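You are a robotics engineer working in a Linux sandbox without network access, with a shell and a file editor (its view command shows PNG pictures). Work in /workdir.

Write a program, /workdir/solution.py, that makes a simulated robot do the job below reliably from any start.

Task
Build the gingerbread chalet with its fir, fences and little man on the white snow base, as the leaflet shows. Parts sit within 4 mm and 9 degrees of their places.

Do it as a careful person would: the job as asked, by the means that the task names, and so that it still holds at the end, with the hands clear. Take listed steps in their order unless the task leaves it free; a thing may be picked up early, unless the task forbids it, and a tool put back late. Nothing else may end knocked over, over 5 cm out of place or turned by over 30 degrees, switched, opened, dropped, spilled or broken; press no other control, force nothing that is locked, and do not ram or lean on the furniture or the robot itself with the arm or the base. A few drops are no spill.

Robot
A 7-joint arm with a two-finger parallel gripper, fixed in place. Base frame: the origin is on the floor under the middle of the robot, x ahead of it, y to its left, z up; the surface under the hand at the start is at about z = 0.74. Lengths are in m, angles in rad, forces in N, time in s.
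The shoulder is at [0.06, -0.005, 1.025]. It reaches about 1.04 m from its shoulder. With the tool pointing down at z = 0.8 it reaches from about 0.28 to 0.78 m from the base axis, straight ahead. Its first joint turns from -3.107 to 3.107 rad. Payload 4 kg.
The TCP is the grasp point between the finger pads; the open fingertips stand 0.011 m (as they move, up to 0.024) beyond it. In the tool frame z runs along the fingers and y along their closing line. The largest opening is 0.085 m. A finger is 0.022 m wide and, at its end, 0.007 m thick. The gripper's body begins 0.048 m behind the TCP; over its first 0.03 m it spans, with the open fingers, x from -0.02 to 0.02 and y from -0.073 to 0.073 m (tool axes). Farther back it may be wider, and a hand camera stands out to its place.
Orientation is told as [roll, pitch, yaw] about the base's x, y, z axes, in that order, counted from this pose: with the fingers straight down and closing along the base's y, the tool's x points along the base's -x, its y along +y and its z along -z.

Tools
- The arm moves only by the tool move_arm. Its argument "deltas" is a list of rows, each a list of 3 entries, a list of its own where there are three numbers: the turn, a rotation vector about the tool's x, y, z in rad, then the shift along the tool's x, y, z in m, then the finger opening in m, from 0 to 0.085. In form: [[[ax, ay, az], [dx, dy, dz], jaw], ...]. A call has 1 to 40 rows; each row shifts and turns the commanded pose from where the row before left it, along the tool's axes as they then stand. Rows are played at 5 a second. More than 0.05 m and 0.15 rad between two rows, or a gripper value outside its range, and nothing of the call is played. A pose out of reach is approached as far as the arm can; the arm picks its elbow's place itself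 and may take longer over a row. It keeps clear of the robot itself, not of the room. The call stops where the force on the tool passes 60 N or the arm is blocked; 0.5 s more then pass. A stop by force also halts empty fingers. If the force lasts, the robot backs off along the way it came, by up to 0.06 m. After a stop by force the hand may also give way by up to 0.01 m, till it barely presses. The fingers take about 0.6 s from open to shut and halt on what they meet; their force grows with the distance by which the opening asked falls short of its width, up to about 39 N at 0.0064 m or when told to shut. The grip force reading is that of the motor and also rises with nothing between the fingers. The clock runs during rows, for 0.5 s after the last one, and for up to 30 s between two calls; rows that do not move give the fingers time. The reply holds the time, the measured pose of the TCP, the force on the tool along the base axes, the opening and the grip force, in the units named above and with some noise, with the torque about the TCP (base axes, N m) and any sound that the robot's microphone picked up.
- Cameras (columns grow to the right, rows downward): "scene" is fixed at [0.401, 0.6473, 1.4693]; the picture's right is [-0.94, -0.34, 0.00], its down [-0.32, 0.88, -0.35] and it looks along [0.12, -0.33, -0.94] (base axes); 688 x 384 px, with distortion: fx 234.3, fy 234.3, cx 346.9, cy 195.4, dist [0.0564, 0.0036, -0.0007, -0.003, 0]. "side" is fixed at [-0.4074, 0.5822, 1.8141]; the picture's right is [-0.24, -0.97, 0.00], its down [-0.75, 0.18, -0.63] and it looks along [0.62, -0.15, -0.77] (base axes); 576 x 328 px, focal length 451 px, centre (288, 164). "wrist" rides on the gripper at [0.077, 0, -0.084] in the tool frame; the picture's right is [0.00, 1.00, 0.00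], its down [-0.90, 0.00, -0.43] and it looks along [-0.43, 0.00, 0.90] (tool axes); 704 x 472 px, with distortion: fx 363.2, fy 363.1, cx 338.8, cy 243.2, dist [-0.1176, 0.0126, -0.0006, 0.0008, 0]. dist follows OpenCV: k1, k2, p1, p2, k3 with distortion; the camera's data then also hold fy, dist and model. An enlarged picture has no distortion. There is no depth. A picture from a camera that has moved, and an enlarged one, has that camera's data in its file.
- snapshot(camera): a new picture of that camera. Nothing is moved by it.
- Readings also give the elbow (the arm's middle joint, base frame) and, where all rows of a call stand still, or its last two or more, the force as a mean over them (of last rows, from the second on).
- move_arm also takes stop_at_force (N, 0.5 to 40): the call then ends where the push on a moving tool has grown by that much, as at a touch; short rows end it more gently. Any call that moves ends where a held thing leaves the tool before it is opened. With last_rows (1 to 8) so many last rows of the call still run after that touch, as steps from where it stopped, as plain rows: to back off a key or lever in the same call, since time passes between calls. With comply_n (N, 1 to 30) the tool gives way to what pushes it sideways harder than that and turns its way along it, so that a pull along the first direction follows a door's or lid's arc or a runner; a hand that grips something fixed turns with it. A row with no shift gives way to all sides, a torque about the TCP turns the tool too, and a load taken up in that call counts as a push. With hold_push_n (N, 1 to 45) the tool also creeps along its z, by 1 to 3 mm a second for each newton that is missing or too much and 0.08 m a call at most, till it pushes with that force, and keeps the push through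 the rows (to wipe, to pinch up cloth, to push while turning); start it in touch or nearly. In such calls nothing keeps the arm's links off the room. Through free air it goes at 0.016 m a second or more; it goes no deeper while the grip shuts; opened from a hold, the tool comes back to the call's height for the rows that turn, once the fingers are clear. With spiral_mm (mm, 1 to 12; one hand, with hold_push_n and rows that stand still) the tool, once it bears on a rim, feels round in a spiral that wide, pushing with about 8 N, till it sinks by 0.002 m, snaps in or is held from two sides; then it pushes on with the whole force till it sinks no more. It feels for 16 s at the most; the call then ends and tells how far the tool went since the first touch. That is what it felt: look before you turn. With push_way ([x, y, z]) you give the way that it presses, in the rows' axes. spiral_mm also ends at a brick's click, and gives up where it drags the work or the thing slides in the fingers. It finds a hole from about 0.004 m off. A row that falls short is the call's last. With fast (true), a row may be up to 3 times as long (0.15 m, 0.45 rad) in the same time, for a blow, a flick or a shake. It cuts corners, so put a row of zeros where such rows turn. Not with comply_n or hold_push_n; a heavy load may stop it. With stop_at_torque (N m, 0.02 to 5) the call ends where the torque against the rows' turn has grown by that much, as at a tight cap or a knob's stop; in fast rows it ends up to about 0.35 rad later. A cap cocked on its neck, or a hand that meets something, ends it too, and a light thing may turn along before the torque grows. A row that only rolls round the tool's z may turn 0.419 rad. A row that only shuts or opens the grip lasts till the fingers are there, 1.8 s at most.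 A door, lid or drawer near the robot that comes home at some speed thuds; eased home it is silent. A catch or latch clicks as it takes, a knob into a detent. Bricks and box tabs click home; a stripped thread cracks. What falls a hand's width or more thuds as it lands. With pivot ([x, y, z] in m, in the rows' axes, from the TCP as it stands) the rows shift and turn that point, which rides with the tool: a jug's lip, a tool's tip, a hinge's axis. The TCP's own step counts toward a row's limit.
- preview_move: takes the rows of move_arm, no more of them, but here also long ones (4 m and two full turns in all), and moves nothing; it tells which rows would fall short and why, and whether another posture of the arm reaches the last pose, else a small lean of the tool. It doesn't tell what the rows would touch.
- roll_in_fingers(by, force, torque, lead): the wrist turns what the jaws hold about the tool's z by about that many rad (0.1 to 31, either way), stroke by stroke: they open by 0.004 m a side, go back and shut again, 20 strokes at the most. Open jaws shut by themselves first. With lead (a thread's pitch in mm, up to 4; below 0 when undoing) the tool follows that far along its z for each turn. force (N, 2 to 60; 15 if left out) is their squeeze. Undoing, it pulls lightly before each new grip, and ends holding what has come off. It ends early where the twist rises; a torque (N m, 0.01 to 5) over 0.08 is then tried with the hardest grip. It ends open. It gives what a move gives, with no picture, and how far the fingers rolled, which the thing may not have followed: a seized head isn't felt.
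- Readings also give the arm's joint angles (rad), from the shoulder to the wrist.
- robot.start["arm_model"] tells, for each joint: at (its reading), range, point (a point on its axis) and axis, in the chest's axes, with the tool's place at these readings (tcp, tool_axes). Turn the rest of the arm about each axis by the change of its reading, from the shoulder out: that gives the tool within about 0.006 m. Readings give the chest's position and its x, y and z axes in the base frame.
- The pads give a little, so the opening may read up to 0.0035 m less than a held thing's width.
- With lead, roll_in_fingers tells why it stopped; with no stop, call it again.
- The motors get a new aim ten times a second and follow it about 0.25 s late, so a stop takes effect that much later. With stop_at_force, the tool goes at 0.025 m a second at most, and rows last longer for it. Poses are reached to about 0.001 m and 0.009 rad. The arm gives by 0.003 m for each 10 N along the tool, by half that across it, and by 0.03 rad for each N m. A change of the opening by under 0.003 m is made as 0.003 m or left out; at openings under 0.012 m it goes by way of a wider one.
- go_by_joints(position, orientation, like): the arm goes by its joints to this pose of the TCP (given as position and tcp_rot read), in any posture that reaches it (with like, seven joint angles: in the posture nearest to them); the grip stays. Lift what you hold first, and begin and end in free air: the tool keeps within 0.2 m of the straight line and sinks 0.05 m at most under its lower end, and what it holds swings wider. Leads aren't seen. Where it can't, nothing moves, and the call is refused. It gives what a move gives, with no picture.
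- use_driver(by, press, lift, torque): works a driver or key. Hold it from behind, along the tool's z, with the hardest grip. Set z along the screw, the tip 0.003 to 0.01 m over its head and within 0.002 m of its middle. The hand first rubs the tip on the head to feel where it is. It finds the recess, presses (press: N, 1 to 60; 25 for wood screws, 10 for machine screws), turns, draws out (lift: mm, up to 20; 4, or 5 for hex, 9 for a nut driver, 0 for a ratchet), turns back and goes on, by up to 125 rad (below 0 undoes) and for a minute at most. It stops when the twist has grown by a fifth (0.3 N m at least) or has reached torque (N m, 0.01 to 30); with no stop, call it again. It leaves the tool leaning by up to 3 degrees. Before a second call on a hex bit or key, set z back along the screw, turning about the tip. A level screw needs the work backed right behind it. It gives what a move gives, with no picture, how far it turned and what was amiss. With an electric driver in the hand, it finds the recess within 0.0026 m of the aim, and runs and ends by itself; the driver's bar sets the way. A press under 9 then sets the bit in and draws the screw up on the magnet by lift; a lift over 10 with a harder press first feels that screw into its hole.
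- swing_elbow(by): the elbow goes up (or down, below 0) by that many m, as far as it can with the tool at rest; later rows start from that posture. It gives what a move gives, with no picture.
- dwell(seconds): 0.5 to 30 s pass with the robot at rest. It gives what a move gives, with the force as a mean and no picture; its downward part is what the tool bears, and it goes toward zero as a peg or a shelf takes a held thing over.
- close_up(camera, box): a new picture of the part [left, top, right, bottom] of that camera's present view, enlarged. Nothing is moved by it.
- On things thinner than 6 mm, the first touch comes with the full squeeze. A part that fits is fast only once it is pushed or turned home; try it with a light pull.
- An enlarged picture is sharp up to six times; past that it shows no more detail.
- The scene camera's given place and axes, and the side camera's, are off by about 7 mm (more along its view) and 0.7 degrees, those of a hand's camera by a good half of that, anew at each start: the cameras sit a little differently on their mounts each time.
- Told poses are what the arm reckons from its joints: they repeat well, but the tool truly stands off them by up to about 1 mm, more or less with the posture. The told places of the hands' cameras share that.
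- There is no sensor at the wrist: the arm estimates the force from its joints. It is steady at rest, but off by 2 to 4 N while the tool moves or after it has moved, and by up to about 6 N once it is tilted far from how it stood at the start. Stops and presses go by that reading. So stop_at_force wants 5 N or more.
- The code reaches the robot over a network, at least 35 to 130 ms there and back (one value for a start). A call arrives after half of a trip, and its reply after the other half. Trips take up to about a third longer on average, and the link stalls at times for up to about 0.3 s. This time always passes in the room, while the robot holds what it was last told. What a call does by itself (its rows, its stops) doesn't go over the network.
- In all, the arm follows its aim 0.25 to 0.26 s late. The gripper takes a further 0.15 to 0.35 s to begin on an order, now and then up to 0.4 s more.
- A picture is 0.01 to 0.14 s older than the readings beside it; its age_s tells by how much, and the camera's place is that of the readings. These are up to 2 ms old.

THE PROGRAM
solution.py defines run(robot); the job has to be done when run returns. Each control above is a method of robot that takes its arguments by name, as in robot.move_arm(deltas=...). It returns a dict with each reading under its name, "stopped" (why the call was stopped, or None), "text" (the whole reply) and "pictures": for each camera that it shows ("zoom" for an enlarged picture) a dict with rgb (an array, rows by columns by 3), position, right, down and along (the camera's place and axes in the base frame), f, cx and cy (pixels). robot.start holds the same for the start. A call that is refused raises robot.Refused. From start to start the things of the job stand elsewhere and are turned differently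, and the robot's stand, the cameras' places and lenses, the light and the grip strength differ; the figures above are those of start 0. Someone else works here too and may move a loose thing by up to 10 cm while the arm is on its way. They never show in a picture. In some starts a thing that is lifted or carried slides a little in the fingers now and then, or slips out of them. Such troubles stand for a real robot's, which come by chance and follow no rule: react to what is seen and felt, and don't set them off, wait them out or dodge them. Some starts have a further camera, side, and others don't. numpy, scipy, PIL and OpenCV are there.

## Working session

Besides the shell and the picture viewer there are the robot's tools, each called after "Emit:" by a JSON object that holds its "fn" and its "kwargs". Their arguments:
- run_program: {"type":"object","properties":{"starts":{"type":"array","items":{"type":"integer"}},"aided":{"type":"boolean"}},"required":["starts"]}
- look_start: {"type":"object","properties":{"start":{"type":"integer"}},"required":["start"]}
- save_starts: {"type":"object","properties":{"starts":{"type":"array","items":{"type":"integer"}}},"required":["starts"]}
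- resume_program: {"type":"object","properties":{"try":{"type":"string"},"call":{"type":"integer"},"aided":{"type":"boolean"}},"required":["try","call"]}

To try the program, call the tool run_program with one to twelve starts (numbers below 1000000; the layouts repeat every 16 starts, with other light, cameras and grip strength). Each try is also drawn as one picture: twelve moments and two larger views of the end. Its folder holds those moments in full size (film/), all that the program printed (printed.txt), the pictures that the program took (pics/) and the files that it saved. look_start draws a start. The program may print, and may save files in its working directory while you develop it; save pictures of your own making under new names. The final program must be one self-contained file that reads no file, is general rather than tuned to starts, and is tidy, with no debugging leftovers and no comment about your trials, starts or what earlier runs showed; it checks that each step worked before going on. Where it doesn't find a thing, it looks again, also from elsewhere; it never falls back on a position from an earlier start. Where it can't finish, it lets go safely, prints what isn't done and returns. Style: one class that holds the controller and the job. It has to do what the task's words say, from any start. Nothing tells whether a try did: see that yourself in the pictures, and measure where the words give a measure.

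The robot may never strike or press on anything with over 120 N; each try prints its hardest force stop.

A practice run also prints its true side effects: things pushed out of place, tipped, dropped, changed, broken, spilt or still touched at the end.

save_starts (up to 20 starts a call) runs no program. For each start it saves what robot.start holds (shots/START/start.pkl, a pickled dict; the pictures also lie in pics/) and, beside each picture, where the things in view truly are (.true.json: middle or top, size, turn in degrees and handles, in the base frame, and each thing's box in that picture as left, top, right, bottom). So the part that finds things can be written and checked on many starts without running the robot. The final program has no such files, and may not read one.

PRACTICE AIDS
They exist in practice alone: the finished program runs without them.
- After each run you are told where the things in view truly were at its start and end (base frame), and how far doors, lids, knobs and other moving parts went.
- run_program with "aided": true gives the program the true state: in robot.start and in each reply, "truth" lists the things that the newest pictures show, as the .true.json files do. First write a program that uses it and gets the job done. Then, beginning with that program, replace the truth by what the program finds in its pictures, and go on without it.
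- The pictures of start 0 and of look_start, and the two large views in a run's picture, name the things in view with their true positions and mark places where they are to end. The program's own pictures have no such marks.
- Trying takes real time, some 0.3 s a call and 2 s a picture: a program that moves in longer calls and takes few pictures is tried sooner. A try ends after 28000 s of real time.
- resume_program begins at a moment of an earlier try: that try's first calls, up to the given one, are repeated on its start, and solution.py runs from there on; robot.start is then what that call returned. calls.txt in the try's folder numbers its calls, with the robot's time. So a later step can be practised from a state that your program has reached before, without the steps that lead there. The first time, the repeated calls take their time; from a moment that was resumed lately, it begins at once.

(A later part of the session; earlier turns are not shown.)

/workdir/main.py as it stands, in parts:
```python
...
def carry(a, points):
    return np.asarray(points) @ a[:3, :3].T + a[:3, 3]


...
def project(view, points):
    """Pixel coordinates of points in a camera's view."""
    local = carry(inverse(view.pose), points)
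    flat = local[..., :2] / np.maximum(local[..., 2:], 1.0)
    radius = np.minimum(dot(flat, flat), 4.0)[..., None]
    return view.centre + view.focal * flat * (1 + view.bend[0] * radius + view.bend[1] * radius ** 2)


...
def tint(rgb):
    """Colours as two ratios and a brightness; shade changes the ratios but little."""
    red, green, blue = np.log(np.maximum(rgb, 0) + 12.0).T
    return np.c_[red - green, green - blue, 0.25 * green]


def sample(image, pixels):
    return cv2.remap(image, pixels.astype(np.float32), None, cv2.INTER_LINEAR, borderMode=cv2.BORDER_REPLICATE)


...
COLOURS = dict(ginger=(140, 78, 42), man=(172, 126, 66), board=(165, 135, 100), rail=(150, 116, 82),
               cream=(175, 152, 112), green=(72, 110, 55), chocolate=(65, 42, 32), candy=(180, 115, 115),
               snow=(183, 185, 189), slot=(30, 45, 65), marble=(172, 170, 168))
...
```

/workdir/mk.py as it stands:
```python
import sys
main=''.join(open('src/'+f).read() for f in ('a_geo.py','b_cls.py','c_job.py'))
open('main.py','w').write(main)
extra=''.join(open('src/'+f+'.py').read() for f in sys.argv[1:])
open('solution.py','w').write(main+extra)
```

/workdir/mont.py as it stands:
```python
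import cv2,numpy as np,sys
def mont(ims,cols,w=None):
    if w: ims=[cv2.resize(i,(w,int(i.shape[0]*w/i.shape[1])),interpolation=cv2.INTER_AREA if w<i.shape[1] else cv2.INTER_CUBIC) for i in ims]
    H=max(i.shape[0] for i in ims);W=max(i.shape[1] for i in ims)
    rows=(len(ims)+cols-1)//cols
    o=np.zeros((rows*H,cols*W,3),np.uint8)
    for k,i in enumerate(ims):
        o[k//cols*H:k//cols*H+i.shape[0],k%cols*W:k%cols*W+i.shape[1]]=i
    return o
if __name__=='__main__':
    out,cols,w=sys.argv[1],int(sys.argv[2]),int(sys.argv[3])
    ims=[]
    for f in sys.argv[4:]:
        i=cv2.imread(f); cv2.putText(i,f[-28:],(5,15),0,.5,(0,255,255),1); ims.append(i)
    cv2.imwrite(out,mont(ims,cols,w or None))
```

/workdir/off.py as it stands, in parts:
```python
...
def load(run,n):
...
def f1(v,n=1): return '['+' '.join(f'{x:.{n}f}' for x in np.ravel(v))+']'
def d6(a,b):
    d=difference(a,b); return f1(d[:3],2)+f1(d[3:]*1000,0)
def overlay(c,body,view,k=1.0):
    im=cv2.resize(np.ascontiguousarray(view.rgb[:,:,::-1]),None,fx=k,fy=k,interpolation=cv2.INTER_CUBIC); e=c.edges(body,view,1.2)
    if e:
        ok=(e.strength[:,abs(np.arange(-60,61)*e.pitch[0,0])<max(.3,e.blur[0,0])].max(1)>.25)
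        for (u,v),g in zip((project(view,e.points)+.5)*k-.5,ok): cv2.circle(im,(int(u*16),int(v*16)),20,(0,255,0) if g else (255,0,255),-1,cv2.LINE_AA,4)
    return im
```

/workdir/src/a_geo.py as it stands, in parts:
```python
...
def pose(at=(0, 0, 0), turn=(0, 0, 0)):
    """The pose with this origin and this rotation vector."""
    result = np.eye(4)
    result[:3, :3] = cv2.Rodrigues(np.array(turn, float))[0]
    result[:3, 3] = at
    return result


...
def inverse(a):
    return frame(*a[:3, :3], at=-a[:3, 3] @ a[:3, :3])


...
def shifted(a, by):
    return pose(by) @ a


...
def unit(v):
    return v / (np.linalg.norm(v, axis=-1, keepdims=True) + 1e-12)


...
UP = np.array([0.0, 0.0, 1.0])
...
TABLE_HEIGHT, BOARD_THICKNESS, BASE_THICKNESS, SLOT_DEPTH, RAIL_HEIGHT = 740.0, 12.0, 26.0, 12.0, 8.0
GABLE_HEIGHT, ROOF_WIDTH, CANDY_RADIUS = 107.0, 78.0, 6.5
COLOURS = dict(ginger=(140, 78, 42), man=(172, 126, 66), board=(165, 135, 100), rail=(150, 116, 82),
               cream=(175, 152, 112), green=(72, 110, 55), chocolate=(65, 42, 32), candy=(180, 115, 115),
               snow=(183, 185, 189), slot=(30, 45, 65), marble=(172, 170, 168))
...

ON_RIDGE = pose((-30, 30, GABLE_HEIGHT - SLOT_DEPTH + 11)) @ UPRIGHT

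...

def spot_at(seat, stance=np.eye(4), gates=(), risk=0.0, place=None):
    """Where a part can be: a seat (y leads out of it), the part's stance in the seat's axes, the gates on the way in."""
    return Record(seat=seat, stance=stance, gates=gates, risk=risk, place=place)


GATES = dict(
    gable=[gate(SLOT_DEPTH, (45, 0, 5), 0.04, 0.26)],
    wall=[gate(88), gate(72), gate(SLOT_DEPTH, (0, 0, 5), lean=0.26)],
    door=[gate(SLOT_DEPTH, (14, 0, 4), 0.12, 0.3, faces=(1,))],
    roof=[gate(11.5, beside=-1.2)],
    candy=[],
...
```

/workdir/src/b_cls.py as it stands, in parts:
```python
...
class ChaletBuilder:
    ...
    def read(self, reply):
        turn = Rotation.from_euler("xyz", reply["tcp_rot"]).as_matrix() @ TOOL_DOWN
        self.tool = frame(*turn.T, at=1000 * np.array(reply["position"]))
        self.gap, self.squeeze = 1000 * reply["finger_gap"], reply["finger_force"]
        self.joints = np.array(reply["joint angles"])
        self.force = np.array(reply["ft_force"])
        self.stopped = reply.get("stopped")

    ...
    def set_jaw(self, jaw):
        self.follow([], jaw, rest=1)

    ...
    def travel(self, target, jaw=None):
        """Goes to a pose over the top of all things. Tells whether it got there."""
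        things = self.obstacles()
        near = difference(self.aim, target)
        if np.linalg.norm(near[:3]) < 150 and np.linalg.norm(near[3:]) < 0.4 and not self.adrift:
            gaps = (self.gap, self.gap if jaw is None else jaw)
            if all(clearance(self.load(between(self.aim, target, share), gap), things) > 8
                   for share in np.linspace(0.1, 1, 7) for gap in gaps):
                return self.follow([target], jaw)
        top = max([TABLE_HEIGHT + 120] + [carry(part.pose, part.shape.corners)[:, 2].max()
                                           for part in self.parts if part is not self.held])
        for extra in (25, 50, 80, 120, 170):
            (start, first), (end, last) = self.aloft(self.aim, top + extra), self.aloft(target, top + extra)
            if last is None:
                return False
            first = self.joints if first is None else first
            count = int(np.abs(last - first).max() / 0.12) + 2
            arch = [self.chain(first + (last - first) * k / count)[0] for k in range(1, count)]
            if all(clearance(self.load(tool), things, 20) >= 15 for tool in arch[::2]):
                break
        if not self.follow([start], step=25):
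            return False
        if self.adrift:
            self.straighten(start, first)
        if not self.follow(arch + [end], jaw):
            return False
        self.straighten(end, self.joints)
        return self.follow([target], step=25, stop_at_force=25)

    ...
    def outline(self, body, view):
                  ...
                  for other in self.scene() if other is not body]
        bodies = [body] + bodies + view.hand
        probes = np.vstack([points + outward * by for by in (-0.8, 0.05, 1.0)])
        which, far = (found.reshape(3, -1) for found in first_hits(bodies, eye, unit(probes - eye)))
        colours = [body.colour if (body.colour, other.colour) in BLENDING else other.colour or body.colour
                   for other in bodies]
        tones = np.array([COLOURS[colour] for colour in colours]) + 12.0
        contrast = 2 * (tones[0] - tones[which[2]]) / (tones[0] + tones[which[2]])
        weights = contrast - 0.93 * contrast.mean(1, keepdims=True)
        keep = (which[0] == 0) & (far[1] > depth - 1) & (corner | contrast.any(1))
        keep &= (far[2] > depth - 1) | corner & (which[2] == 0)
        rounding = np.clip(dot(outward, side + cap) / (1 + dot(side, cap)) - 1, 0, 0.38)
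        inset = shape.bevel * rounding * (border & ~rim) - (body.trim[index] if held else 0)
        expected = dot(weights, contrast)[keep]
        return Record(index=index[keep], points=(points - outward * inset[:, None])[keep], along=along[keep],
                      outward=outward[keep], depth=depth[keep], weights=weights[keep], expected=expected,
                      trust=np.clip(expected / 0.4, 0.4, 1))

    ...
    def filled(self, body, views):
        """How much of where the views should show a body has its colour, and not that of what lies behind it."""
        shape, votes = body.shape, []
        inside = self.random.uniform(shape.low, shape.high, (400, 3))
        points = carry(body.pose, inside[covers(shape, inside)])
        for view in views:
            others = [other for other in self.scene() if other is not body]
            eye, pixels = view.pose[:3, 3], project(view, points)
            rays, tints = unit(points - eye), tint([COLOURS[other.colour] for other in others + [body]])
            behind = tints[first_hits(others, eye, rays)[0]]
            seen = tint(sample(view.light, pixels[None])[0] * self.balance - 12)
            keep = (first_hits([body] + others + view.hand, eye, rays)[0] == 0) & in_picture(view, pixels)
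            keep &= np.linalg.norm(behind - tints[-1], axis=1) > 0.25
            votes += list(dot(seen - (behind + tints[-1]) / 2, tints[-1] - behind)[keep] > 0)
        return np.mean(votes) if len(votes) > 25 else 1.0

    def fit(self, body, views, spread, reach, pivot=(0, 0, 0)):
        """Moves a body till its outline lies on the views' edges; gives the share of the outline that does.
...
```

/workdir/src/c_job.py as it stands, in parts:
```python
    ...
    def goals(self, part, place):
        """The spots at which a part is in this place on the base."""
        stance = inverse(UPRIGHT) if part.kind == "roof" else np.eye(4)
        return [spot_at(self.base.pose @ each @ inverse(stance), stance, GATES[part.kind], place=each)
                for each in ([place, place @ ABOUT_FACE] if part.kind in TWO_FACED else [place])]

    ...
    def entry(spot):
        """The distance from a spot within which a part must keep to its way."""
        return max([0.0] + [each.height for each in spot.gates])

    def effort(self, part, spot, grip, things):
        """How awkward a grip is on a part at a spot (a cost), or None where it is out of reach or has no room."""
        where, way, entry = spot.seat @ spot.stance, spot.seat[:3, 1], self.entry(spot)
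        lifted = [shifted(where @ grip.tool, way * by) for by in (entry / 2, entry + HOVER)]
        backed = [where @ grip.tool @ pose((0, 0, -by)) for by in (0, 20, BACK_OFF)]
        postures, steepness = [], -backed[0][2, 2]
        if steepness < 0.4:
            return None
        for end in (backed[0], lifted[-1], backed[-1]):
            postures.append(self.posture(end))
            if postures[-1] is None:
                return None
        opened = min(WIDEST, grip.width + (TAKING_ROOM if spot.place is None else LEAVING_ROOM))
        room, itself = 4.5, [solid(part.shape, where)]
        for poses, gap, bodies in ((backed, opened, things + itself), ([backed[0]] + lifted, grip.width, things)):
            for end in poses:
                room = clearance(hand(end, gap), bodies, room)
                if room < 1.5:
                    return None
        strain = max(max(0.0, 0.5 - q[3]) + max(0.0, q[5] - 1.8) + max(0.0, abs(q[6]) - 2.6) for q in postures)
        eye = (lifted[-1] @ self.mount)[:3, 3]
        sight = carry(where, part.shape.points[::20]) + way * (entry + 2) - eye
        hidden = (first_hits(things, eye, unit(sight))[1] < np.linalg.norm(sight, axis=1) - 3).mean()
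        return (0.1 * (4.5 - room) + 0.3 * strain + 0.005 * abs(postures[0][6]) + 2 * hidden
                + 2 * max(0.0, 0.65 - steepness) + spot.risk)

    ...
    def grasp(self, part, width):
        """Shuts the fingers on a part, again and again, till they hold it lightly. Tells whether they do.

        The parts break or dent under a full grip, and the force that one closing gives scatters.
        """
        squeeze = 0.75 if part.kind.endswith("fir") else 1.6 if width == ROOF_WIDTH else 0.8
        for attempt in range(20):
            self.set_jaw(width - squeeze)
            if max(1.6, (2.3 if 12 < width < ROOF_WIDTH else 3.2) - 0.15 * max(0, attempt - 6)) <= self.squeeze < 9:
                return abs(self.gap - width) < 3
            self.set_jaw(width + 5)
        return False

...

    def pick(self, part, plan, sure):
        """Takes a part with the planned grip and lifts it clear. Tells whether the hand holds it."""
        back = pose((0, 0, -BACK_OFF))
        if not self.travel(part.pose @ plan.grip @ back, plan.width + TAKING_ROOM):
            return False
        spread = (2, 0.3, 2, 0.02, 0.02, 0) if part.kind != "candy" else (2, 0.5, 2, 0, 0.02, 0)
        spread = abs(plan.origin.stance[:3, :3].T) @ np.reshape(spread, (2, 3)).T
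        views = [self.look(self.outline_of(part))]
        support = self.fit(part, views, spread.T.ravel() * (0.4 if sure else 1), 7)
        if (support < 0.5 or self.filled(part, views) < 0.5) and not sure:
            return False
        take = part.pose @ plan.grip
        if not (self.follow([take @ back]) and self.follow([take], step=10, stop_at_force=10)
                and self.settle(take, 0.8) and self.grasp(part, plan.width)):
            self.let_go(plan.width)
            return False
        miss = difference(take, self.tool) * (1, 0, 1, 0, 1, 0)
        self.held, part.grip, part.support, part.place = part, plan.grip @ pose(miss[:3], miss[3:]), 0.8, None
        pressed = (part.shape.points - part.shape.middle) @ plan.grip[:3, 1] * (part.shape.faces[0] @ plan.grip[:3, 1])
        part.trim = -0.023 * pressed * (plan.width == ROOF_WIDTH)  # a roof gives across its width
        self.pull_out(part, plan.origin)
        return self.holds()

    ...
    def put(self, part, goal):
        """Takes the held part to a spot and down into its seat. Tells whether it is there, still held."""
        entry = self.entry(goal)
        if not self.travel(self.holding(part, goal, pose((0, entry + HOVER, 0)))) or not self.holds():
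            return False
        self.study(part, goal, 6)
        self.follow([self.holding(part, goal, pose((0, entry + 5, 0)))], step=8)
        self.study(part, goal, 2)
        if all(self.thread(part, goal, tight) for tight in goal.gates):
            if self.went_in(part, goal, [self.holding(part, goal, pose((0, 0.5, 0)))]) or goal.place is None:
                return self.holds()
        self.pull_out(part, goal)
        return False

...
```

View /workdir/v/a.jpg

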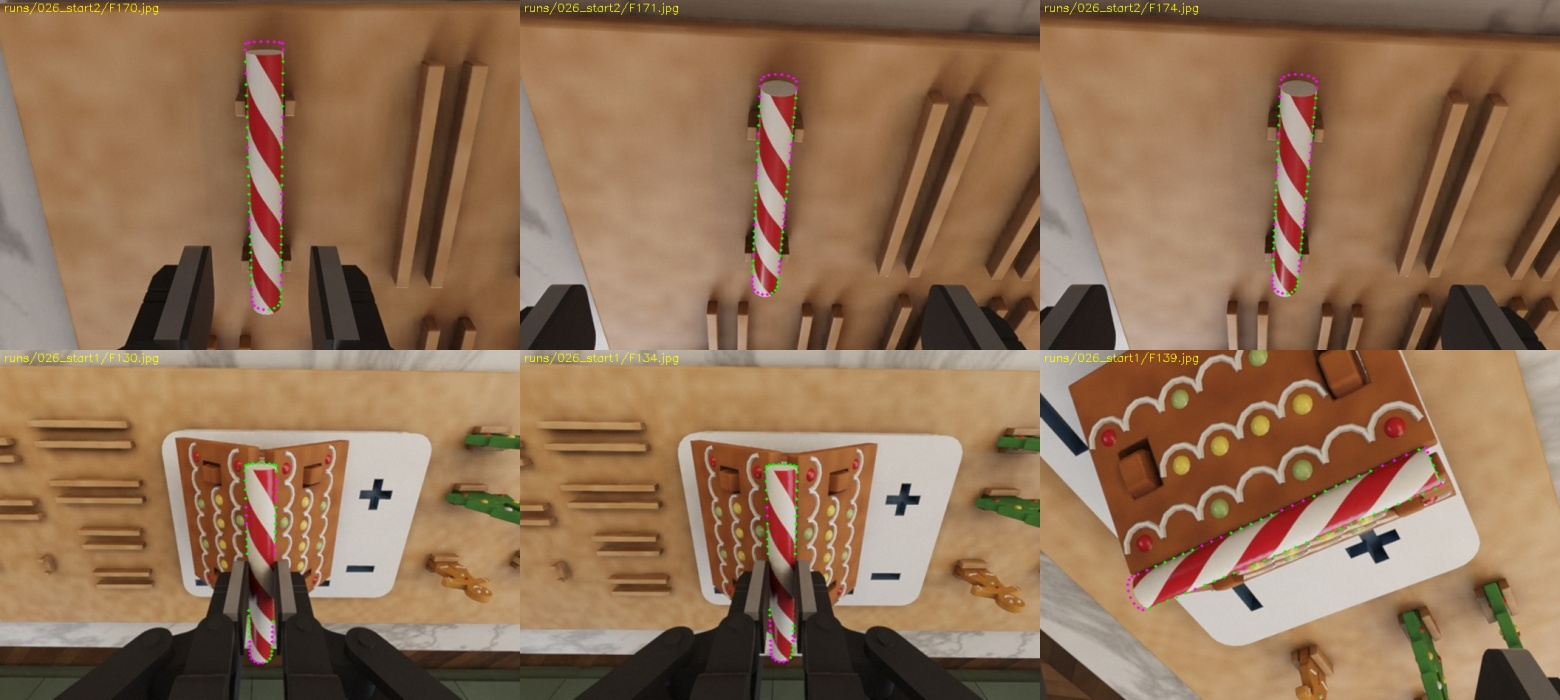

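```bash
cd /workdir; python3 - <<'E'
from off import *
for run,n in (('026_start2',170),('026_start2',174),('026_start1',139),('026_start3',179),('026_start1',130)):
    c,b,views,d=load(run,n); v=views[-1]
    p=carry(b.pose,np.c_[np.random.uniform(-3,3,(500,2)),np.random.uniform(-45,45,500)])
    rgb=sample(v.light,project(v,p)[None])[0]*c.balance-12; t=tint(rgb); red=t[:,0]>.7; wh=t[:,0]<.2
    p=carry(b.pose,np.c_[np.random.choice([-11,11],300),np.zeros(300),np.random.uniform(-25,25,300)])
    bg=sample(v.light,project(v,p)[None])[0]*c.balance-12
    print(run,n,f1(np.median(rgb[red],0),0),f1(np.median(t[red],0),2),f1(np.median(rgb[wh],0),0),f1(np.median(t[wh],0),2),'bg',f1(np.median(tint(bg),0),2))
print(tint([COLOURS[k] for k in('board','ginger','candy')]))
E
```

```text
026_start2 170 [136 27 32] [1.33 -0.11 0.91] [164 160 157] [0.02 0.02 1.29] bg [0.24 0.30 1.15]
026_start2 174 [135 27 32] [1.35 -0.12 0.91] [168 164 162] [0.01 0.01 1.29] bg [0.29 0.33 1.12]
026_start1 139 [145 25 31] [1.45 -0.15 0.90] [174 171 167] [0.01 0.02 1.30] bg [0.38 0.37 1.16]
026_start3 179 [148 31 36] [1.32 -0.12 0.94] [172 170 168] [0.01 0.01 1.30] bg [0.41 0.47 1.13]
026_start1 130 [128 25 29] [1.21 -0.10 0.90] [145 142 137] [0.02 0.02 1.26] bg [0.09 0.08 1.16]
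[[0.18571715 0.27193372 1.24760815]
 [0.52407085 0.51082562 1.12495242]
 [0.41330829 0.         1.21104677]]
```

```bash
cd /workdir; python3 - <<'E'
s=open('src/b_cls.py').read()
s=s.replace("""        weights = contrast - 0.93 * contrast.mean(1, keepdims=True)
""","""        weights = contrast - 0.93 * contrast.mean(1, keepdims=True)
        if body.colour == "candy":  # all that its red and white share is that they are no more green than blue
            weights = np.outer(contrast[:, 2] - contrast[:, 1], (0, -1, 1))
""")
s=s.replace("""            rays, tints = unit(points - eye), tint([COLOURS[other.colour] for other in others + [body]])
""","""            rays, tints = unit(points - eye), tint([COLOURS[other.colour] for other in others + [body]])
            tints *= (0, 1, 0) if body.colour == "candy" else 1
""")
s=s.replace("""            first = self.joints if first is None else first
""","""            first = self.joints.copy() if first is None else first
            first[6] += 2 * np.pi * round((self.joints[6] - first[6]) / (2 * np.pi))
""")
open('src/b_cls.py','w').write(s)
s=open('src/a_geo.py').read()
s=s.replace("candy=(180, 115, 115)","candy=(160, 100, 106)").replace("GABLE_HEIGHT - SLOT_DEPTH + 11)","GABLE_HEIGHT - SLOT_DEPTH + 7.5)")
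open('src/a_geo.py','w').write(s)
E
python3 mk.py dev; python3 - <<'E'
from off import *
ims=[]
for run,ns in (('026_start2',(170,171,172,174)),('026_start1',(129,130,134,139,140)),('026_start3',(165,166,167,171,179,180))):
  for n in ns:
    try: c,b,views,d=load(run,n)
    except Exception as e: continue
    if b.__dict__.get('kind')!='candy': continue
    if b.pose[2,3]>870 and c.held is None: b.pose=shifted(b.pose,-3.5*UP)
    p0=b.pose; r=c.fit(b,views,(2,1,4,.02,.02,0),9); ims.append(cv2.resize(overlay(c,b,views[-1]),(390,262)))
    f=c.filled(b,views); dd=d6(p0,b.pose)
    b.pose=p0@pose((25,0,0)); r2=c.fit(b,views,(2,1,4,.02,.02,0),9)
    print(run,n,f'{r:.2f} {f:.2f}',dd,f'absent {r2:.2f} {c.filled(b,views):.2f}')
while len(ims)%4: ims.append(ims[0]*0)
cv2.imwrite('v/a.jpg',np.vstack([np.hstack(ims[i:i+4]) for i in range(0,len(ims),4)]))
E
```

```text
026_start2 170 0.82 0.97 [0.83 0.06 2.66][-1 -0 -0] absent 0.00 0.00
026_start2 171 0.84 0.94 [0.87 0.15 2.58][-2 1 -0] absent 0.00 0.00
026_start2 172 0.79 0.91 [0.86 0.15 2.67][-4 1 -0] absent 0.00 0.00
026_start2 174 0.84 0.93 [0.83 0.04 2.85][-5 1 -0] absent 0.00 0.00
026_start1 129 0.79 0.96 [-0.09 -0.12 1.60][2 5 0] absent 0.00 0.00
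026_start1 130 0.88 1.00 [0.22 0.02 0.03][-0 6 0] absent 0.30 0.21
026_start1 134 0.88 1.00 [0.25 -0.04 -0.07][1 5 -0] absent 0.29 0.23
026_start1 139 0.74 0.99 [0.42 0.04 -0.36][-1 5 -0] absent 0.34 1.00
026_start1 140 0.70 1.00 [0.93 -0.60 0.32][0 6 0] absent 0.24 0.36
026_start3 165 0.82 0.96 [0.20 0.12 1.54][-1 1 0] absent 0.00 0.00
026_start3 166 0.74 0.93 [0.15 0.38 1.45][-1 0 0] absent 0.00 0.00
026_start3 167 0.74 0.93 [0.15 0.38 1.45][-1 0 0] absent 0.00 0.00
026_start3 171 0.93 1.00 [-0.40 0.28 -0.43][-5 -2 0] absent 0.36 0.26
026_start3 179 0.97 1.00 [0.37 -0.01 -1.07][3 -1 -0] absent 0.11 0.20
026_start3 180 0.90 1.00 [0.46 -0.88 -0.52][-3 0 -0] absent 0.13 0.24
```

View /workdir/v/a.jpg

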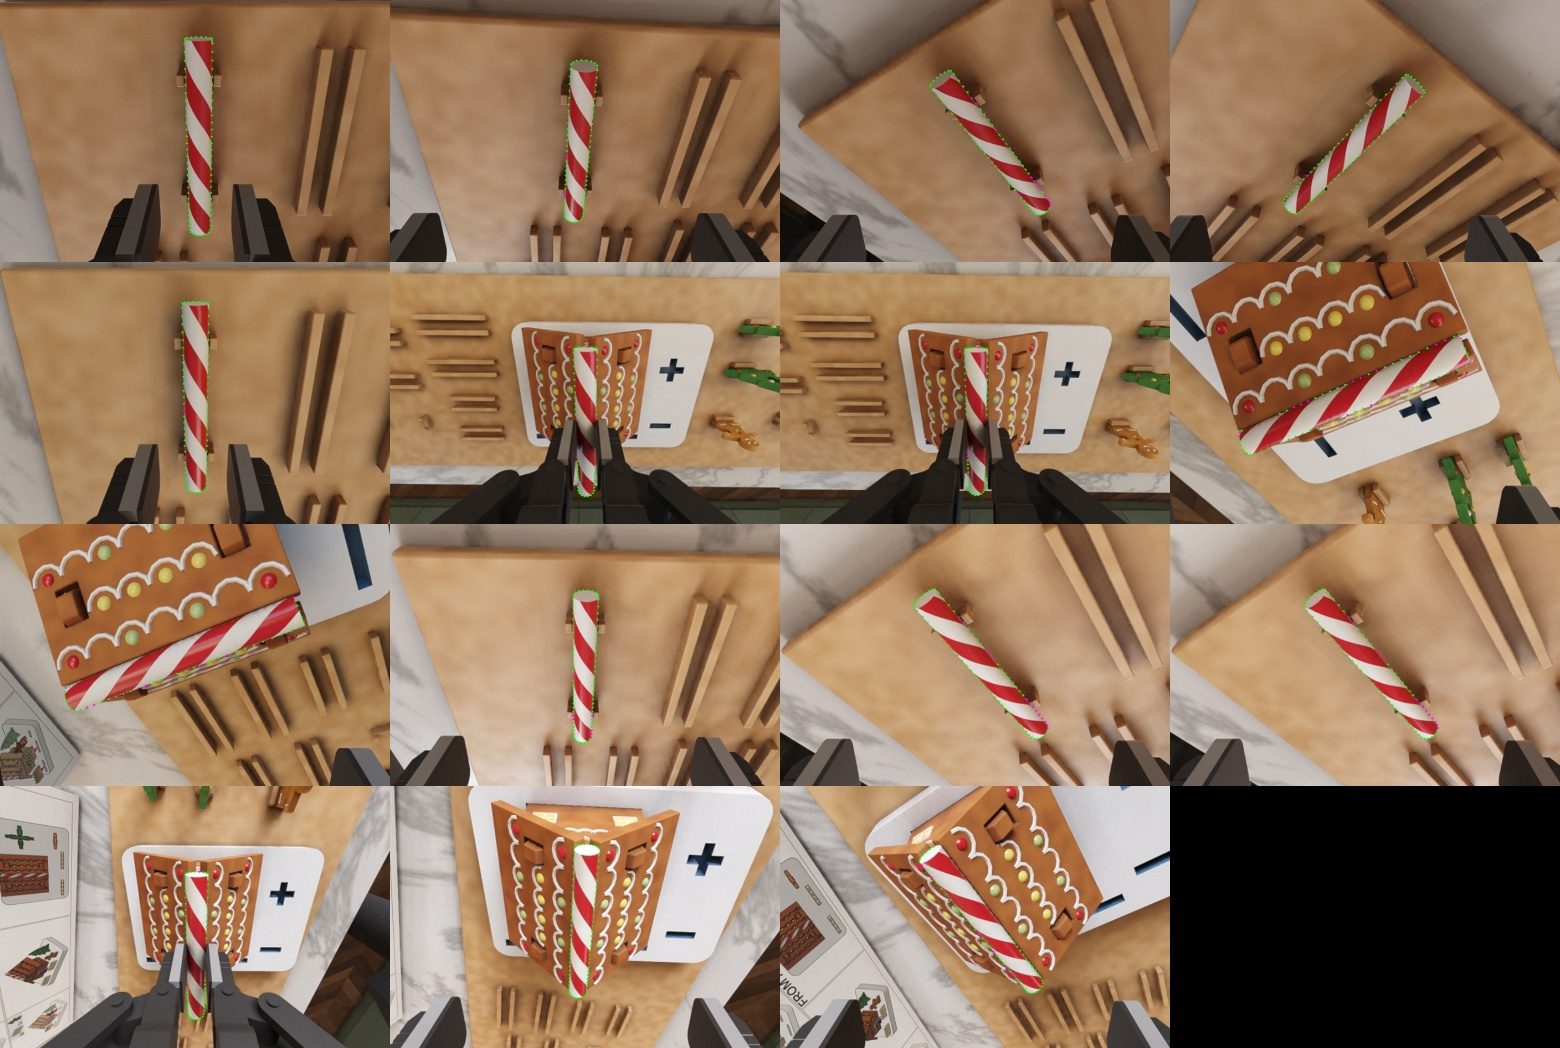

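```bash
cd /workdir; python3 - <<'E'
s=open('src/c_job.py').read()
old=s[s.index("        for attempt in range(20):\n            self.set_jaw(width - squeeze)"):s.index("    def pick(self")]
new='''        for attempt in range(45):
            enough = max(1.7, (2.1 if 12 < width < ROOF_WIDTH else 2.7) - 0.1 * max(0, attempt - 28))
            self.set_jaw(width - squeeze)
            if enough - 0.5 < self.squeeze < 9 and enough < self.grip_force() < 9:
                return abs(self.gap - width) < 3
            self.set_jaw(width + 5)
        return False

    def grip_force(self):
        """The grip force as a mean of some readings."""
        readings = []
        for _ in range(3):
            self.set_jaw(self.jaw)
            readings.append(self.squeeze)
        return np.mean(readings)

    def holds(self):
        return self.held is not None and (self.squeeze > 1.5 and not self.stopped or self.grip_force() > 0.7)

'''
s=s.replace(old,new)
s=s.replace("""        where, way, entry = spot.seat @ spot.stance, spot.seat[:3, 1], self.entry(spot)
""","""        way, entry = spot.seat[:3, 1], self.entry(spot)
        where = shifted(spot.seat @ spot.stance, way * spot.drop)
""")
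s=s.replace("""        return [spot_at(self.base.pose @ each @ inverse(stance), stance, GATES[part.kind], place=each)
""","""        return [spot_at(self.base.pose @ each @ inverse(stance), stance, GATES[part.kind], place=each,
                        drop=3.5 * (part.kind == "candy"))
""")
s=s.replace("pose((0, entry + 5, 0))","pose((0, entry + goal.drop + 5, 0))").replace("pose((0, 0.5, 0))","pose((0, goal.drop + 0.5, 0))")
s=s.replace("else (2, 0.5, 2, 0, 0.02, 0)","else (2, 0.5, 3, 0, 0.02, 0)")
open('src/c_job.py','w').write(s)
s=open('src/a_geo.py').read()
s=s.replace('''def spot_at(seat, stance=np.eye(4), gates=(), risk=0.0, place=None):
    """Where a part can be: a seat (y leads out of it), the part's stance in the seat's axes, the gates on the way in."""
    return Record(seat=seat, stance=stance, gates=gates, risk=risk, place=place)''','''def spot_at(seat, stance=np.eye(4), gates=(), risk=0.0, place=None, drop=0.0):
    """Where a part can be: a seat (y leads out of it), the part's stance in the seat's axes, the gates on the way in.

    A spot on the base has its place in the base's axes. The drop tells how far over its seat the part is let go.
    """
    return Record(seat=seat, stance=stance, gates=gates, risk=risk, place=place, drop=drop)''')
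open('src/a_geo.py','w').write(s)
E
python3 mk.py dev; cat tplan.py | head -30; OMP_NUM_THREADS=1 timeout 500 python3 tplan.py 4 2>&1 | tail -16
```

```text
from main import *
import pickle,sys,time
from layouts import layout
def setup(s):
    st=pickle.load(open(f'shots/{s}/start.pkl','rb')); c=ChaletBuilder(Record(start=st)); b,a=layout(s)
    c.board=solid(BOARD,pose((b[0],b[1],752),(0,0,b[2])),'board'); c.base=solid(BASE,pose((a[0],a[1],778),(0,0,a[2])),'snow'); c.lay_out(); return c
def desc(kind,p):
    g=p.grip; c=np.argmax(abs(g[:3,1]))
    if c==1: return f"rW{np.degrees(np.arctan2(g[0,2],-g[2,2])):.0f}{'u' if g[2,0]>0 else 'l'}{p.cost:.1f}"
    return f"{kind[:2]}{'E' if c==0 else ''}{'LCR'[int(np.sign(round(g[0,3]/60)))+1] if kind=='roof' else ''}{np.degrees(np.arccos(-g[1,2]))*(1 if g[1,0]<=1e-6 else -1):.0f}"
if __name__=='__main__':
  for s in map(int,sys.argv[1:]):
    c=setup(s); out=[]; t=time.time()
    for kind,_,_,places in STEPS:
        parts=[p for p in c.parts if p.kind==kind]
        for part,place in zip(parts,c.best_order(parts,places)):
            o=''
            for _ in range(3):
                p=c.plan(part,place)
                if not p: o+=kind.upper()+'!!'; break
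                o+=desc(kind,p); part.pose=p.goal.seat@p.goal.stance
                if p.goal.place is not None: break
                o+=str(np.round(carry(inverse(c.board.pose),part.pose[:3,3])).astype(int))+'>'
            out.append(o); part.pose=c.base.pose@place; part.place=place
    print(s,' '.join(out),round(time.time()-t))
4 ga0 ga0 wa0 wa0 doE20 roC10 roC40[-161  -15   58]>rW-40u1.5 caE0 lo0 up0 feE0 feE0 ma0 28
```

Emit:
{"fn": "run_program", "kwargs": {"starts": [4,5,6,7,8,9], "aided": true}}

```text
start 4: the program ran to its end; ended at 1104 s after 717 calls; force stops 0; side effects: none; picture: runs/028_start4/film.png
truly, at the start (base frame, m): snow base middle [0.444, 0.34, 0.765], turned 37.0 degrees; gingerbread gable middle [0.299, 0.527, 0.805], turned -45.0 degrees; gingerbread wall middle [0.222, 0.449, 0.781], turned -45.0 degrees; gingerbread roof middle [0.199, 0.597, 0.791], turned -45.0 degrees; white chocolate fence middle [0.599, 0.119, 0.772], turned -45.0 degrees; gingerbread gable middle [0.337, 0.567, 0.805], turned -45.0 degrees; gingerbread wall middle [0.26, 0.488, 0.781], turned -45.0 degrees; gingerbread roof middle [0.241, 0.64, 0.791], turned -45.0 degrees; white chocolate fence middle [0.637, 0.159, 0.772], turned -45.0 degrees; candy stick middle [0.15, 0.548, 0.766], turned -127.0 degrees; chocolate door middle [0.676, 0.198, 0.779], turned -45.0 degrees; fir half with a split top middle [0.573, 0.257, 0.79], turned -45.0 degrees; fir half with a split foot middle [0.612, 0.296, 0.799], turned -45.0 degrees; gingerbread man middle [0.513, 0.197, 0.787], turned -45.0 degrees; chalet board middle [0.413, 0.359, 0.752], turned -45.0 degrees
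truly, at the end (base frame, m): snow base middle [0.444, 0.34, 0.765], turned 37.0 degrees; gingerbread gable middle [0.378, 0.378, 0.819], turned -143.0 degrees; gingerbread wall middle [0.434, 0.371, 0.795], turned -53.0 degrees; gingerbread roof middle [0.426, 0.366, 0.847], turned 127.0 degrees; white chocolate fence middle [0.423, 0.238, 0.786], turned 37.0 degrees; gingerbread gable middle [0.426, 0.314, 0.819], turned -143.0 degrees; gingerbread wall middle [0.37, 0.322, 0.795], turned -53.0 degrees; gingerbread roof middle [0.376, 0.328, 0.847], turned -53.0 degrees; white chocolate fence middle [0.5, 0.295, 0.786], turned 37.0 degrees; candy stick middle [0.402, 0.346, 0.88], turned -41.0 degrees; chocolate door middle [0.434, 0.304, 0.793], turned 36.0 degrees; fir half with a split top middle [0.486, 0.415, 0.804], turned 37.0 degrees; fir half with a split foot middle [0.486, 0.415, 0.813], turned 127.0 degrees; gingerbread man middle [0.537, 0.348, 0.801], turned 37.0 degrees; chalet leaflet middle [0.627, 0.58, 0.873], turned -55.0 degrees; chalet board middle [0.413, 0.359, 0.752], turned -45.0 degrees
Not done: fence

start 5: the program ran to its end; ended at 1258 s after 903 calls; force stops 0; side effects: none; picture: runs/028_start5/film.png
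truly, at the start (base frame, m): snow base middle [0.501, 0.054, 0.765], turned -8.0 degrees; gingerbread gable middle [0.531, 0.219, 0.805], turned -90.0 degrees; gingerbread wall middle [0.421, 0.219, 0.781], turned -90.0 degrees; gingerbread roof middle [0.511, 0.339, 0.791], turned -90.0 degrees; white chocolate fence middle [0.451, -0.281, 0.772], turned -90.0 degrees; gingerbread gable middle [0.586, 0.219, 0.805], turned -90.0 degrees; gingerbread wall middle [0.476, 0.219, 0.781], turned -90.0 degrees; gingerbread roof middle [0.571, 0.339, 0.791], turned -90.0 degrees; white chocolate fence middle [0.506, -0.281, 0.772], turned -90.0 degrees; candy stick middle [0.441, 0.339, 0.766], turned -152.0 degrees; chocolate door middle [0.561, -0.281, 0.779], turned -90.0 degrees; fir half with a split top middle [0.531, -0.166, 0.79], turned -90.0 degrees; fir half with a split foot middle [0.586, -0.166, 0.799], turned -90.0 degrees; gingerbread man middle [0.446, -0.166, 0.787], turned -90.0 degrees; chalet board middle [0.491, 0.019, 0.752], turned -90.0 degrees
truly, at the end (base frame, m): snow base middle [0.501, 0.054, 0.765], turned -8.0 degrees; gingerbread gable middle [0.481, 0.128, 0.819], turned 172.0 degrees; gingerbread wall middle [0.515, 0.083, 0.795], turned -98.0 degrees; gingerbread roof middle [0.507, 0.084, 0.847], turned 82.0 degrees; white chocolate fence middle [0.413, -0.004, 0.786], turned -8.0 degrees; gingerbread gable middle [0.47, 0.048, 0.819], turned 172.0 degrees; gingerbread wall middle [0.436, 0.093, 0.795], turned -98.0 degrees; gingerbread roof middle [0.444, 0.092, 0.847], turned -98.0 degrees; white chocolate fence middle [0.509, -0.018, 0.786], turned -8.0 degrees; candy stick middle [0.475, 0.088, 0.88], turned -105.0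 degrees; chocolate door middle [0.468, 0.035, 0.793], turned -8.0 degrees; fir half with a split top middle [0.583, 0.077, 0.804], turned -8.0 degrees; fir half with a split foot middle [0.583, 0.077, 0.813], turned 82.0 degrees; gingerbread man middle [0.571, -0.007, 0.801], turned -8.0 degrees; chalet leaflet middle [0.755, 0.111, 0.873], turned -89.0 degrees; chalet board middle [0.491, 0.019, 0.752], turned -90.0 degrees

start 6: the program ran to its end; ended at 1923 s after 1318 calls; force stops 0; side effects: none; picture: runs/028_start6/film.png
truly, at the start (base frame, m): snow base middle [0.407, 0.449, 0.765], turned -45.0 degrees; gingerbread gable middle [0.287, 0.612, 0.805], turned -45.0 degrees; gingerbread wall middle [0.209, 0.534, 0.781], turned -45.0 degrees; gingerbread roof middle [0.188, 0.682, 0.791], turned -45.0 degrees; white chocolate fence middle [0.583, 0.201, 0.772], turned -45.0 degrees; gingerbread gable middle [0.325, 0.65, 0.805], turned -45.0 degrees; gingerbread wall middle [0.248, 0.573, 0.781], turned -45.0 degrees; gingerbread roof middle [0.23, 0.725, 0.791], turned -45.0 degrees; white chocolate fence middle [0.622, 0.24, 0.772], turned -45.0 degrees; candy stick middle [0.138, 0.633, 0.766], turned -116.0 degrees; chocolate door middle [0.661, 0.279, 0.779], turned -45.0 degrees; fir half with a split top middle [0.559, 0.339, 0.79], turned -45.0 degrees; fir half with a split foot middle [0.598, 0.378, 0.799], turned -45.0 degrees; gingerbread man middle [0.499, 0.279, 0.787], turned -45.0 degrees; chalet board middle [0.4, 0.442, 0.752], turned -45.0 degrees
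truly, at the end (base frame, m): snow base middle [0.407, 0.449, 0.765], turned -45.0 degrees; gingerbread gable middle [0.436, 0.52, 0.819], turned -45.0 degrees; gingerbread wall middle [0.379, 0.52, 0.795], turned -135.0 degrees; gingerbread roof middle [0.429, 0.469, 0.847], turned 45.0 degrees; white chocolate fence middle [0.302, 0.455, 0.786], turned -45.0 degrees; gingerbread gable middle [0.379, 0.463, 0.819], turned -45.0 degrees; gingerbread wall middle [0.435, 0.463, 0.795], turned -135.0 degrees; gingerbread roof middle [0.386, 0.514, 0.847], turned -135.0 degrees; white chocolate fence middle [0.37, 0.387, 0.786], turned -45.0 degrees; candy stick middle [0.407, 0.491, 0.88], turned 135.0 degrees; chocolate door middle [0.368, 0.454, 0.793], turned -45.0 degrees; fir half with a split top middle [0.487, 0.419, 0.804], turned -45.0 degrees; fir half with a split foot middle [0.594, 0.38, 0.799], turned -46.0 degrees; gingerbread man middle [0.427, 0.359, 0.801], turned -45.0 degrees; chalet board middle [0.4, 0.442, 0.752], turned -45.0 degrees; chalet leaflet middle [0.659, 0.613, 0.873], turned -49.0 degrees
Not done: upper_fir
Not done: fence

start 7: the program ran to its end; ended at 1487 s after 1008 calls; force stops 0; side effects: none; picture: runs/028_start7/film.png
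truly, at the start (base frame, m): snow base middle [0.499, -0.216, 0.765], turned -87.0 degrees; gingerbread gable middle [0.521, -0.015, 0.805], turned -87.0 degrees; gingerbread wall middle [0.411, -0.019, 0.781], turned -87.0 degrees; gingerbread roof middle [0.495, 0.104, 0.791], turned -87.0 degrees; white chocolate fence middle [0.463, -0.518, 0.772], turned -87.0 degrees; gingerbread gable middle [0.576, -0.012, 0.805], turned -87.0 degrees; gingerbread wall middle [0.466, -0.017, 0.781], turned -87.0 degrees; gingerbread roof middle [0.555, 0.107, 0.791], turned -87.0 degrees; white chocolate fence middle [0.518, -0.515, 0.772], turned -87.0 degrees; candy stick middle [0.425, 0.101, 0.766], turned -158.0 degrees; chocolate door middle [0.573, -0.513, 0.779], turned -87.0 degrees; fir half with a split top middle [0.538, -0.399, 0.79], turned -87.0 degrees; fir half with a split foot middle [0.593, -0.397, 0.799], turned -87.0 degrees; gingerbread man middle [0.453, -0.403, 0.787], turned -87.0 degrees; chalet board middle [0.49, -0.216, 0.752], turned -87.0 degrees
truly, at the end (base frame, m): snow base middle [0.499, -0.216, 0.765], turned -87.0 degrees; gingerbread gable middle [0.568, -0.183, 0.819], turned -88.0 degrees; gingerbread wall middle [0.531, -0.225, 0.795], turned 3.0 degrees; gingerbread roof middle [0.527, -0.153, 0.847], turned -178.0 degrees; white chocolate fence middle [0.427, -0.141, 0.786], turned -87.0 degrees; gingerbread gable middle [0.489, -0.186, 0.819], turned -88.0 degrees; gingerbread wall middle [0.527, -0.144, 0.795], turned 2.0 degrees; gingerbread roof middle [0.53, -0.216, 0.847], turned 2.0 degrees; white chocolate fence middle [0.43, -0.236, 0.786], turned -87.0 degrees; candy stick middle [0.529, -0.184, 0.88], turned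 92.0 degrees; chocolate door middle [0.475, -0.187, 0.793], turned -87.0 degrees; fir half with a split top middle [0.538, -0.293, 0.804], turned -87.0 degrees; fir half with a split foot middle [0.537, -0.293, 0.813], turned 3.0 degrees; gingerbread man middle [0.453, -0.296, 0.801], turned -87.0 degrees; chalet board middle [0.489, -0.216, 0.752], turned -87.0 degrees; chalet leaflet middle [0.782, -0.268, 0.873], turned -87.0 degrees
Not done: fence

start 8: the program ran to its end; ended at 1171 s after 794 calls; force stops 0; side effects: none; picture: runs/028_start8/film.png
truly, at the start (base frame, m): snow base middle [0.442, 0.343, 0.765], turned -45.0 degrees; gingerbread gable middle [0.322, 0.506, 0.805], turned -45.0 degrees; gingerbread wall middle [0.244, 0.428, 0.781], turned -45.0 degrees; gingerbread roof middle [0.223, 0.576, 0.791], turned -45.0 degrees; white chocolate fence middle [0.619, 0.095, 0.772], turned -45.0 degrees; gingerbread gable middle [0.361, 0.544, 0.805], turned -45.0 degrees; gingerbread wall middle [0.283, 0.467, 0.781], turned -45.0 degrees; gingerbread roof middle [0.265, 0.619, 0.791], turned -45.0 degrees; white chocolate fence middle [0.658, 0.134, 0.772], turned -45.0 degrees; candy stick middle [0.173, 0.527, 0.766], turned -116.0 degrees; chocolate door middle [0.697, 0.173, 0.779], turned -45.0 degrees; fir half with a split top middle [0.594, 0.233, 0.79], turned -45.0 degrees; fir half with a split foot middle [0.633, 0.272, 0.799], turned -45.0 degrees; gingerbread man middle [0.534, 0.173, 0.787], turned -45.0 degrees
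truly, at the end (base frame, m): snow base middle [0.442, 0.343, 0.765], turned -45.0 degrees; gingerbread gable middle [0.471, 0.414, 0.819], turned 135.0 degrees; gingerbread wall middle [0.47, 0.357, 0.795], turned -135.0 degrees; gingerbread roof middle [0.464, 0.362, 0.847], turned 45.0 degrees; white chocolate fence middle [0.337, 0.349, 0.786], turned -45.0 degrees; gingerbread gable middle [0.414, 0.356, 0.819], turned 135.0 degrees; gingerbread wall middle [0.413, 0.413, 0.795], turned -135.0 degrees; gingerbread roof middle [0.42, 0.407, 0.847], turned -135.0 degrees; white chocolate fence middle [0.405, 0.281, 0.786], turned -45.0 degrees; candy stick middle [0.443, 0.386, 0.88], turned 135.0 degrees; chocolate door middle [0.404, 0.348, 0.793], turned -45.0 degrees; fir half with a split top middle [0.522, 0.312, 0.804], turned -45.0 degrees; fir half with a split foot middle [0.521, 0.312, 0.813], turned 45.0 degrees; gingerbread man middle [0.462, 0.252, 0.801], turned -45.0 degrees; chalet board middle [0.435, 0.336, 0.752], turned -45.0 degrees; chalet leaflet middle [0.668, 0.546, 0.873], turned -31.0 degrees
Not done: door

start 9: the program ran to its end; ended at 1894 s after 1283 calls; force stops 0; side effects: none; picture: runs/028_start9/film.png
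truly, at the start (base frame, m): snow base middle [0.592, 0.358, 0.765], turned -43.0 degrees; gingerbread gable middle [0.449, 0.514, 0.805], turned -45.0 degrees; gingerbread wall middle [0.371, 0.437, 0.781], turned -45.0 degrees; gingerbread roof middle [0.35, 0.585, 0.791], turned -45.0 degrees; white chocolate fence middle [0.745, 0.104, 0.772], turned -45.0 degrees; gingerbread gable middle [0.488, 0.553, 0.805], turned -45.0 degrees; gingerbread wall middle [0.41, 0.476, 0.781], turned -45.0 degrees; gingerbread roof middle [0.393, 0.628, 0.791], turned -45.0 degrees; white chocolate fence middle [0.784, 0.143, 0.772], turned -45.0 degrees; candy stick middle [0.301, 0.536, 0.766], turned -127.0 degrees; chocolate door middle [0.823, 0.182, 0.779], turned -45.0 degrees; fir half with a split top middle [0.721, 0.242, 0.79], turned -45.0 degrees; fir half with a split foot middle [0.76, 0.281, 0.799], turned -45.0 degrees; gingerbread man middle [0.661, 0.182, 0.787], turned -45.0 degrees; chalet board middle [0.562, 0.345, 0.752], turned -45.0 degrees
truly, at the end (base frame, m): snow base middle [0.592, 0.358, 0.765], turned -43.0 degrees; gingerbread gable middle [0.618, 0.43, 0.819], turned 137.0 degrees; gingerbread wall middle [0.62, 0.374, 0.795], turned -133.0 degrees; gingerbread roof middle [0.568, 0.422, 0.847], turned -133.0 degrees; white chocolate fence middle [0.488, 0.359, 0.786], turned -43.0 degrees; gingerbread gable middle [0.563, 0.371, 0.819], turned 137.0 degrees; gingerbread wall middle [0.562, 0.428, 0.795], turned -132.0 degrees; gingerbread roof middle [0.393, 0.628, 0.81], turned -133.0 degrees; white chocolate fence middle [0.558, 0.295, 0.786], turned -43.0 degrees; candy stick middle [0.605, 0.388, 0.863], turned -43.0 degrees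; chocolate door middle [0.555, 0.361, 0.793], turned -43.0 degrees; fir half with a split top middle [0.673, 0.331, 0.804], turned -43.0 degrees; fir half with a split foot middle [0.674, 0.331, 0.813], turned 47.0 degrees; gingerbread man middle [0.616, 0.269, 0.801], turned -43.0 degrees; chalet board middle [0.562, 0.345, 0.752], turned -45.0 degrees; chalet leaflet middle [0.742, 0.617, 0.873], turned -29.0 degrees
Not done: roof
Not done: candy
```

```bash
cd /workdir; for s in 4 5 6 7 8 9; do echo == $s; grep -E "FIND.*False|PICK -> False|PUT -> False|THREAD -> False|went_in False|grasp False|BRING.*False|TEXT| mv " runs/028_start$s/log.txt | cut -c1-75 | awk '{printf "%s %s %s %s; ", $1,$2,$3,$4} END {print ""}' | cut -c1-1500; done
```

```text
== 4
455 PICK -> False; 604 TEXT stopped in; 604 mv c385 False; 1030 FIND c667 fence; 1039 FIND c672 fence; 1039 BRING c672 fence; 1048 PICK -> False; 
== 5
641 TEXT stopped in; 641 mv c435 False; 646 TEXT stopped in; 646 mv c439 False; 655 TEXT stopped in; 655 mv c445 False; 1181 PICK -> False; 
== 6
600 TEXT stopped in; 600 mv c392 False; 755 mv c508 False; 760 mv c511 False; 764 mv c514 False; 769 mv c517 False; 774 mv c520 False; 776 THREAD -> False; 778 mv c523 False; 778 PUT -> False; 789 mv c532 False; 794 mv c535 False; 799 mv c538 False; 804 mv c541 False; 808 mv c544 False; 809 THREAD -> False; 811 mv c547 False; 811 PUT -> False; 880 mv c595 False; 884 mv c598 False; 889 mv c601 False; 894 mv c604 False; 899 mv c607 False; 900 THREAD -> False; 901 mv c610 False; 901 PUT -> False; 912 mv c619 False; 917 mv c622 False; 922 mv c625 False; 926 mv c628 False; 931 mv c631 False; 932 THREAD -> False; 934 mv c634 False; 934 PUT -> False; 1006 mv c684 False; 1011 mv c687 False; 1015 mv c690 False; 1020 mv c693 False; 1025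 mv c696 False; 1026 THREAD -> False; 1027 mv c699 False; 1027 PUT -> False; 1038 mv c708 False; 1043 mv c711 False; 1048 mv c714 False; 1052 mv c717 False; 1057 mv c720 False; 1058 THREAD -> False; 1060 mv c723 False; 1060 PUT -> False; 1138 mv c778 False; 1143 mv c781 False; 1147 mv c784 False; 1152 mv c787 False; 1157 mv c790 False; 1158 THREAD -> False; 1159 mv c793 False; 1159 PUT -> False; 1171 mv c802 False; 1175 mv c805 False; 1180 mv c808 False; 1184 mv c811 False; 1189 mv c814 False; 1191 THREAD -> False; 1192 mv c817 False; 1192 PUT -> False; 1253 mv c857 False; 1258 mv c860 False; 1262 mv c863 False; 1267 mv c866 False; 1271 mv c869 False; 1273 THREAD -> False; 1274 mv c872 False; 1274 PUT -> False; 1286 mv c881 False; 1290 mv c884 False; 129
== 7
109 went_in False [4.64; 384 grasp False 10.0/1.5; 387 PICK -> False; 478 PICK -> False; 620 grasp False 10.0/2.4; 622 PICK -> False; 764 grasp False 10.0/2.2; 767 PICK -> False; 1263 went_in False [1.37; 1417 FIND c966 fence; 1428 FIND c971 fence; 1428 BRING c971 fence; 
== 8
397 grasp False 9.9/1.0; 400 PICK -> False; 578 BRING c417 door; 946 went_in False [1.72; 
== 9
340 went_in False [0.52; 780 grasp False 77.7/1.1; 782 PICK -> False; 924 grasp False ; 926 PICK -> False; 1069 grasp False ; 1071 PICK -> False; 1211 grasp False 76.4/1.5; 1214 PICK -> False; 1356 grasp False 76.9/1.1; 1358 PICK -> False; 1498 grasp False 77.3/0.5; 1501 PICK -> False; 1518 BRING c1048 roof; 1562 FIND c1076 candy; 1570 FIND c1081 candy; 1570 BRING c1081 candy; 
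```

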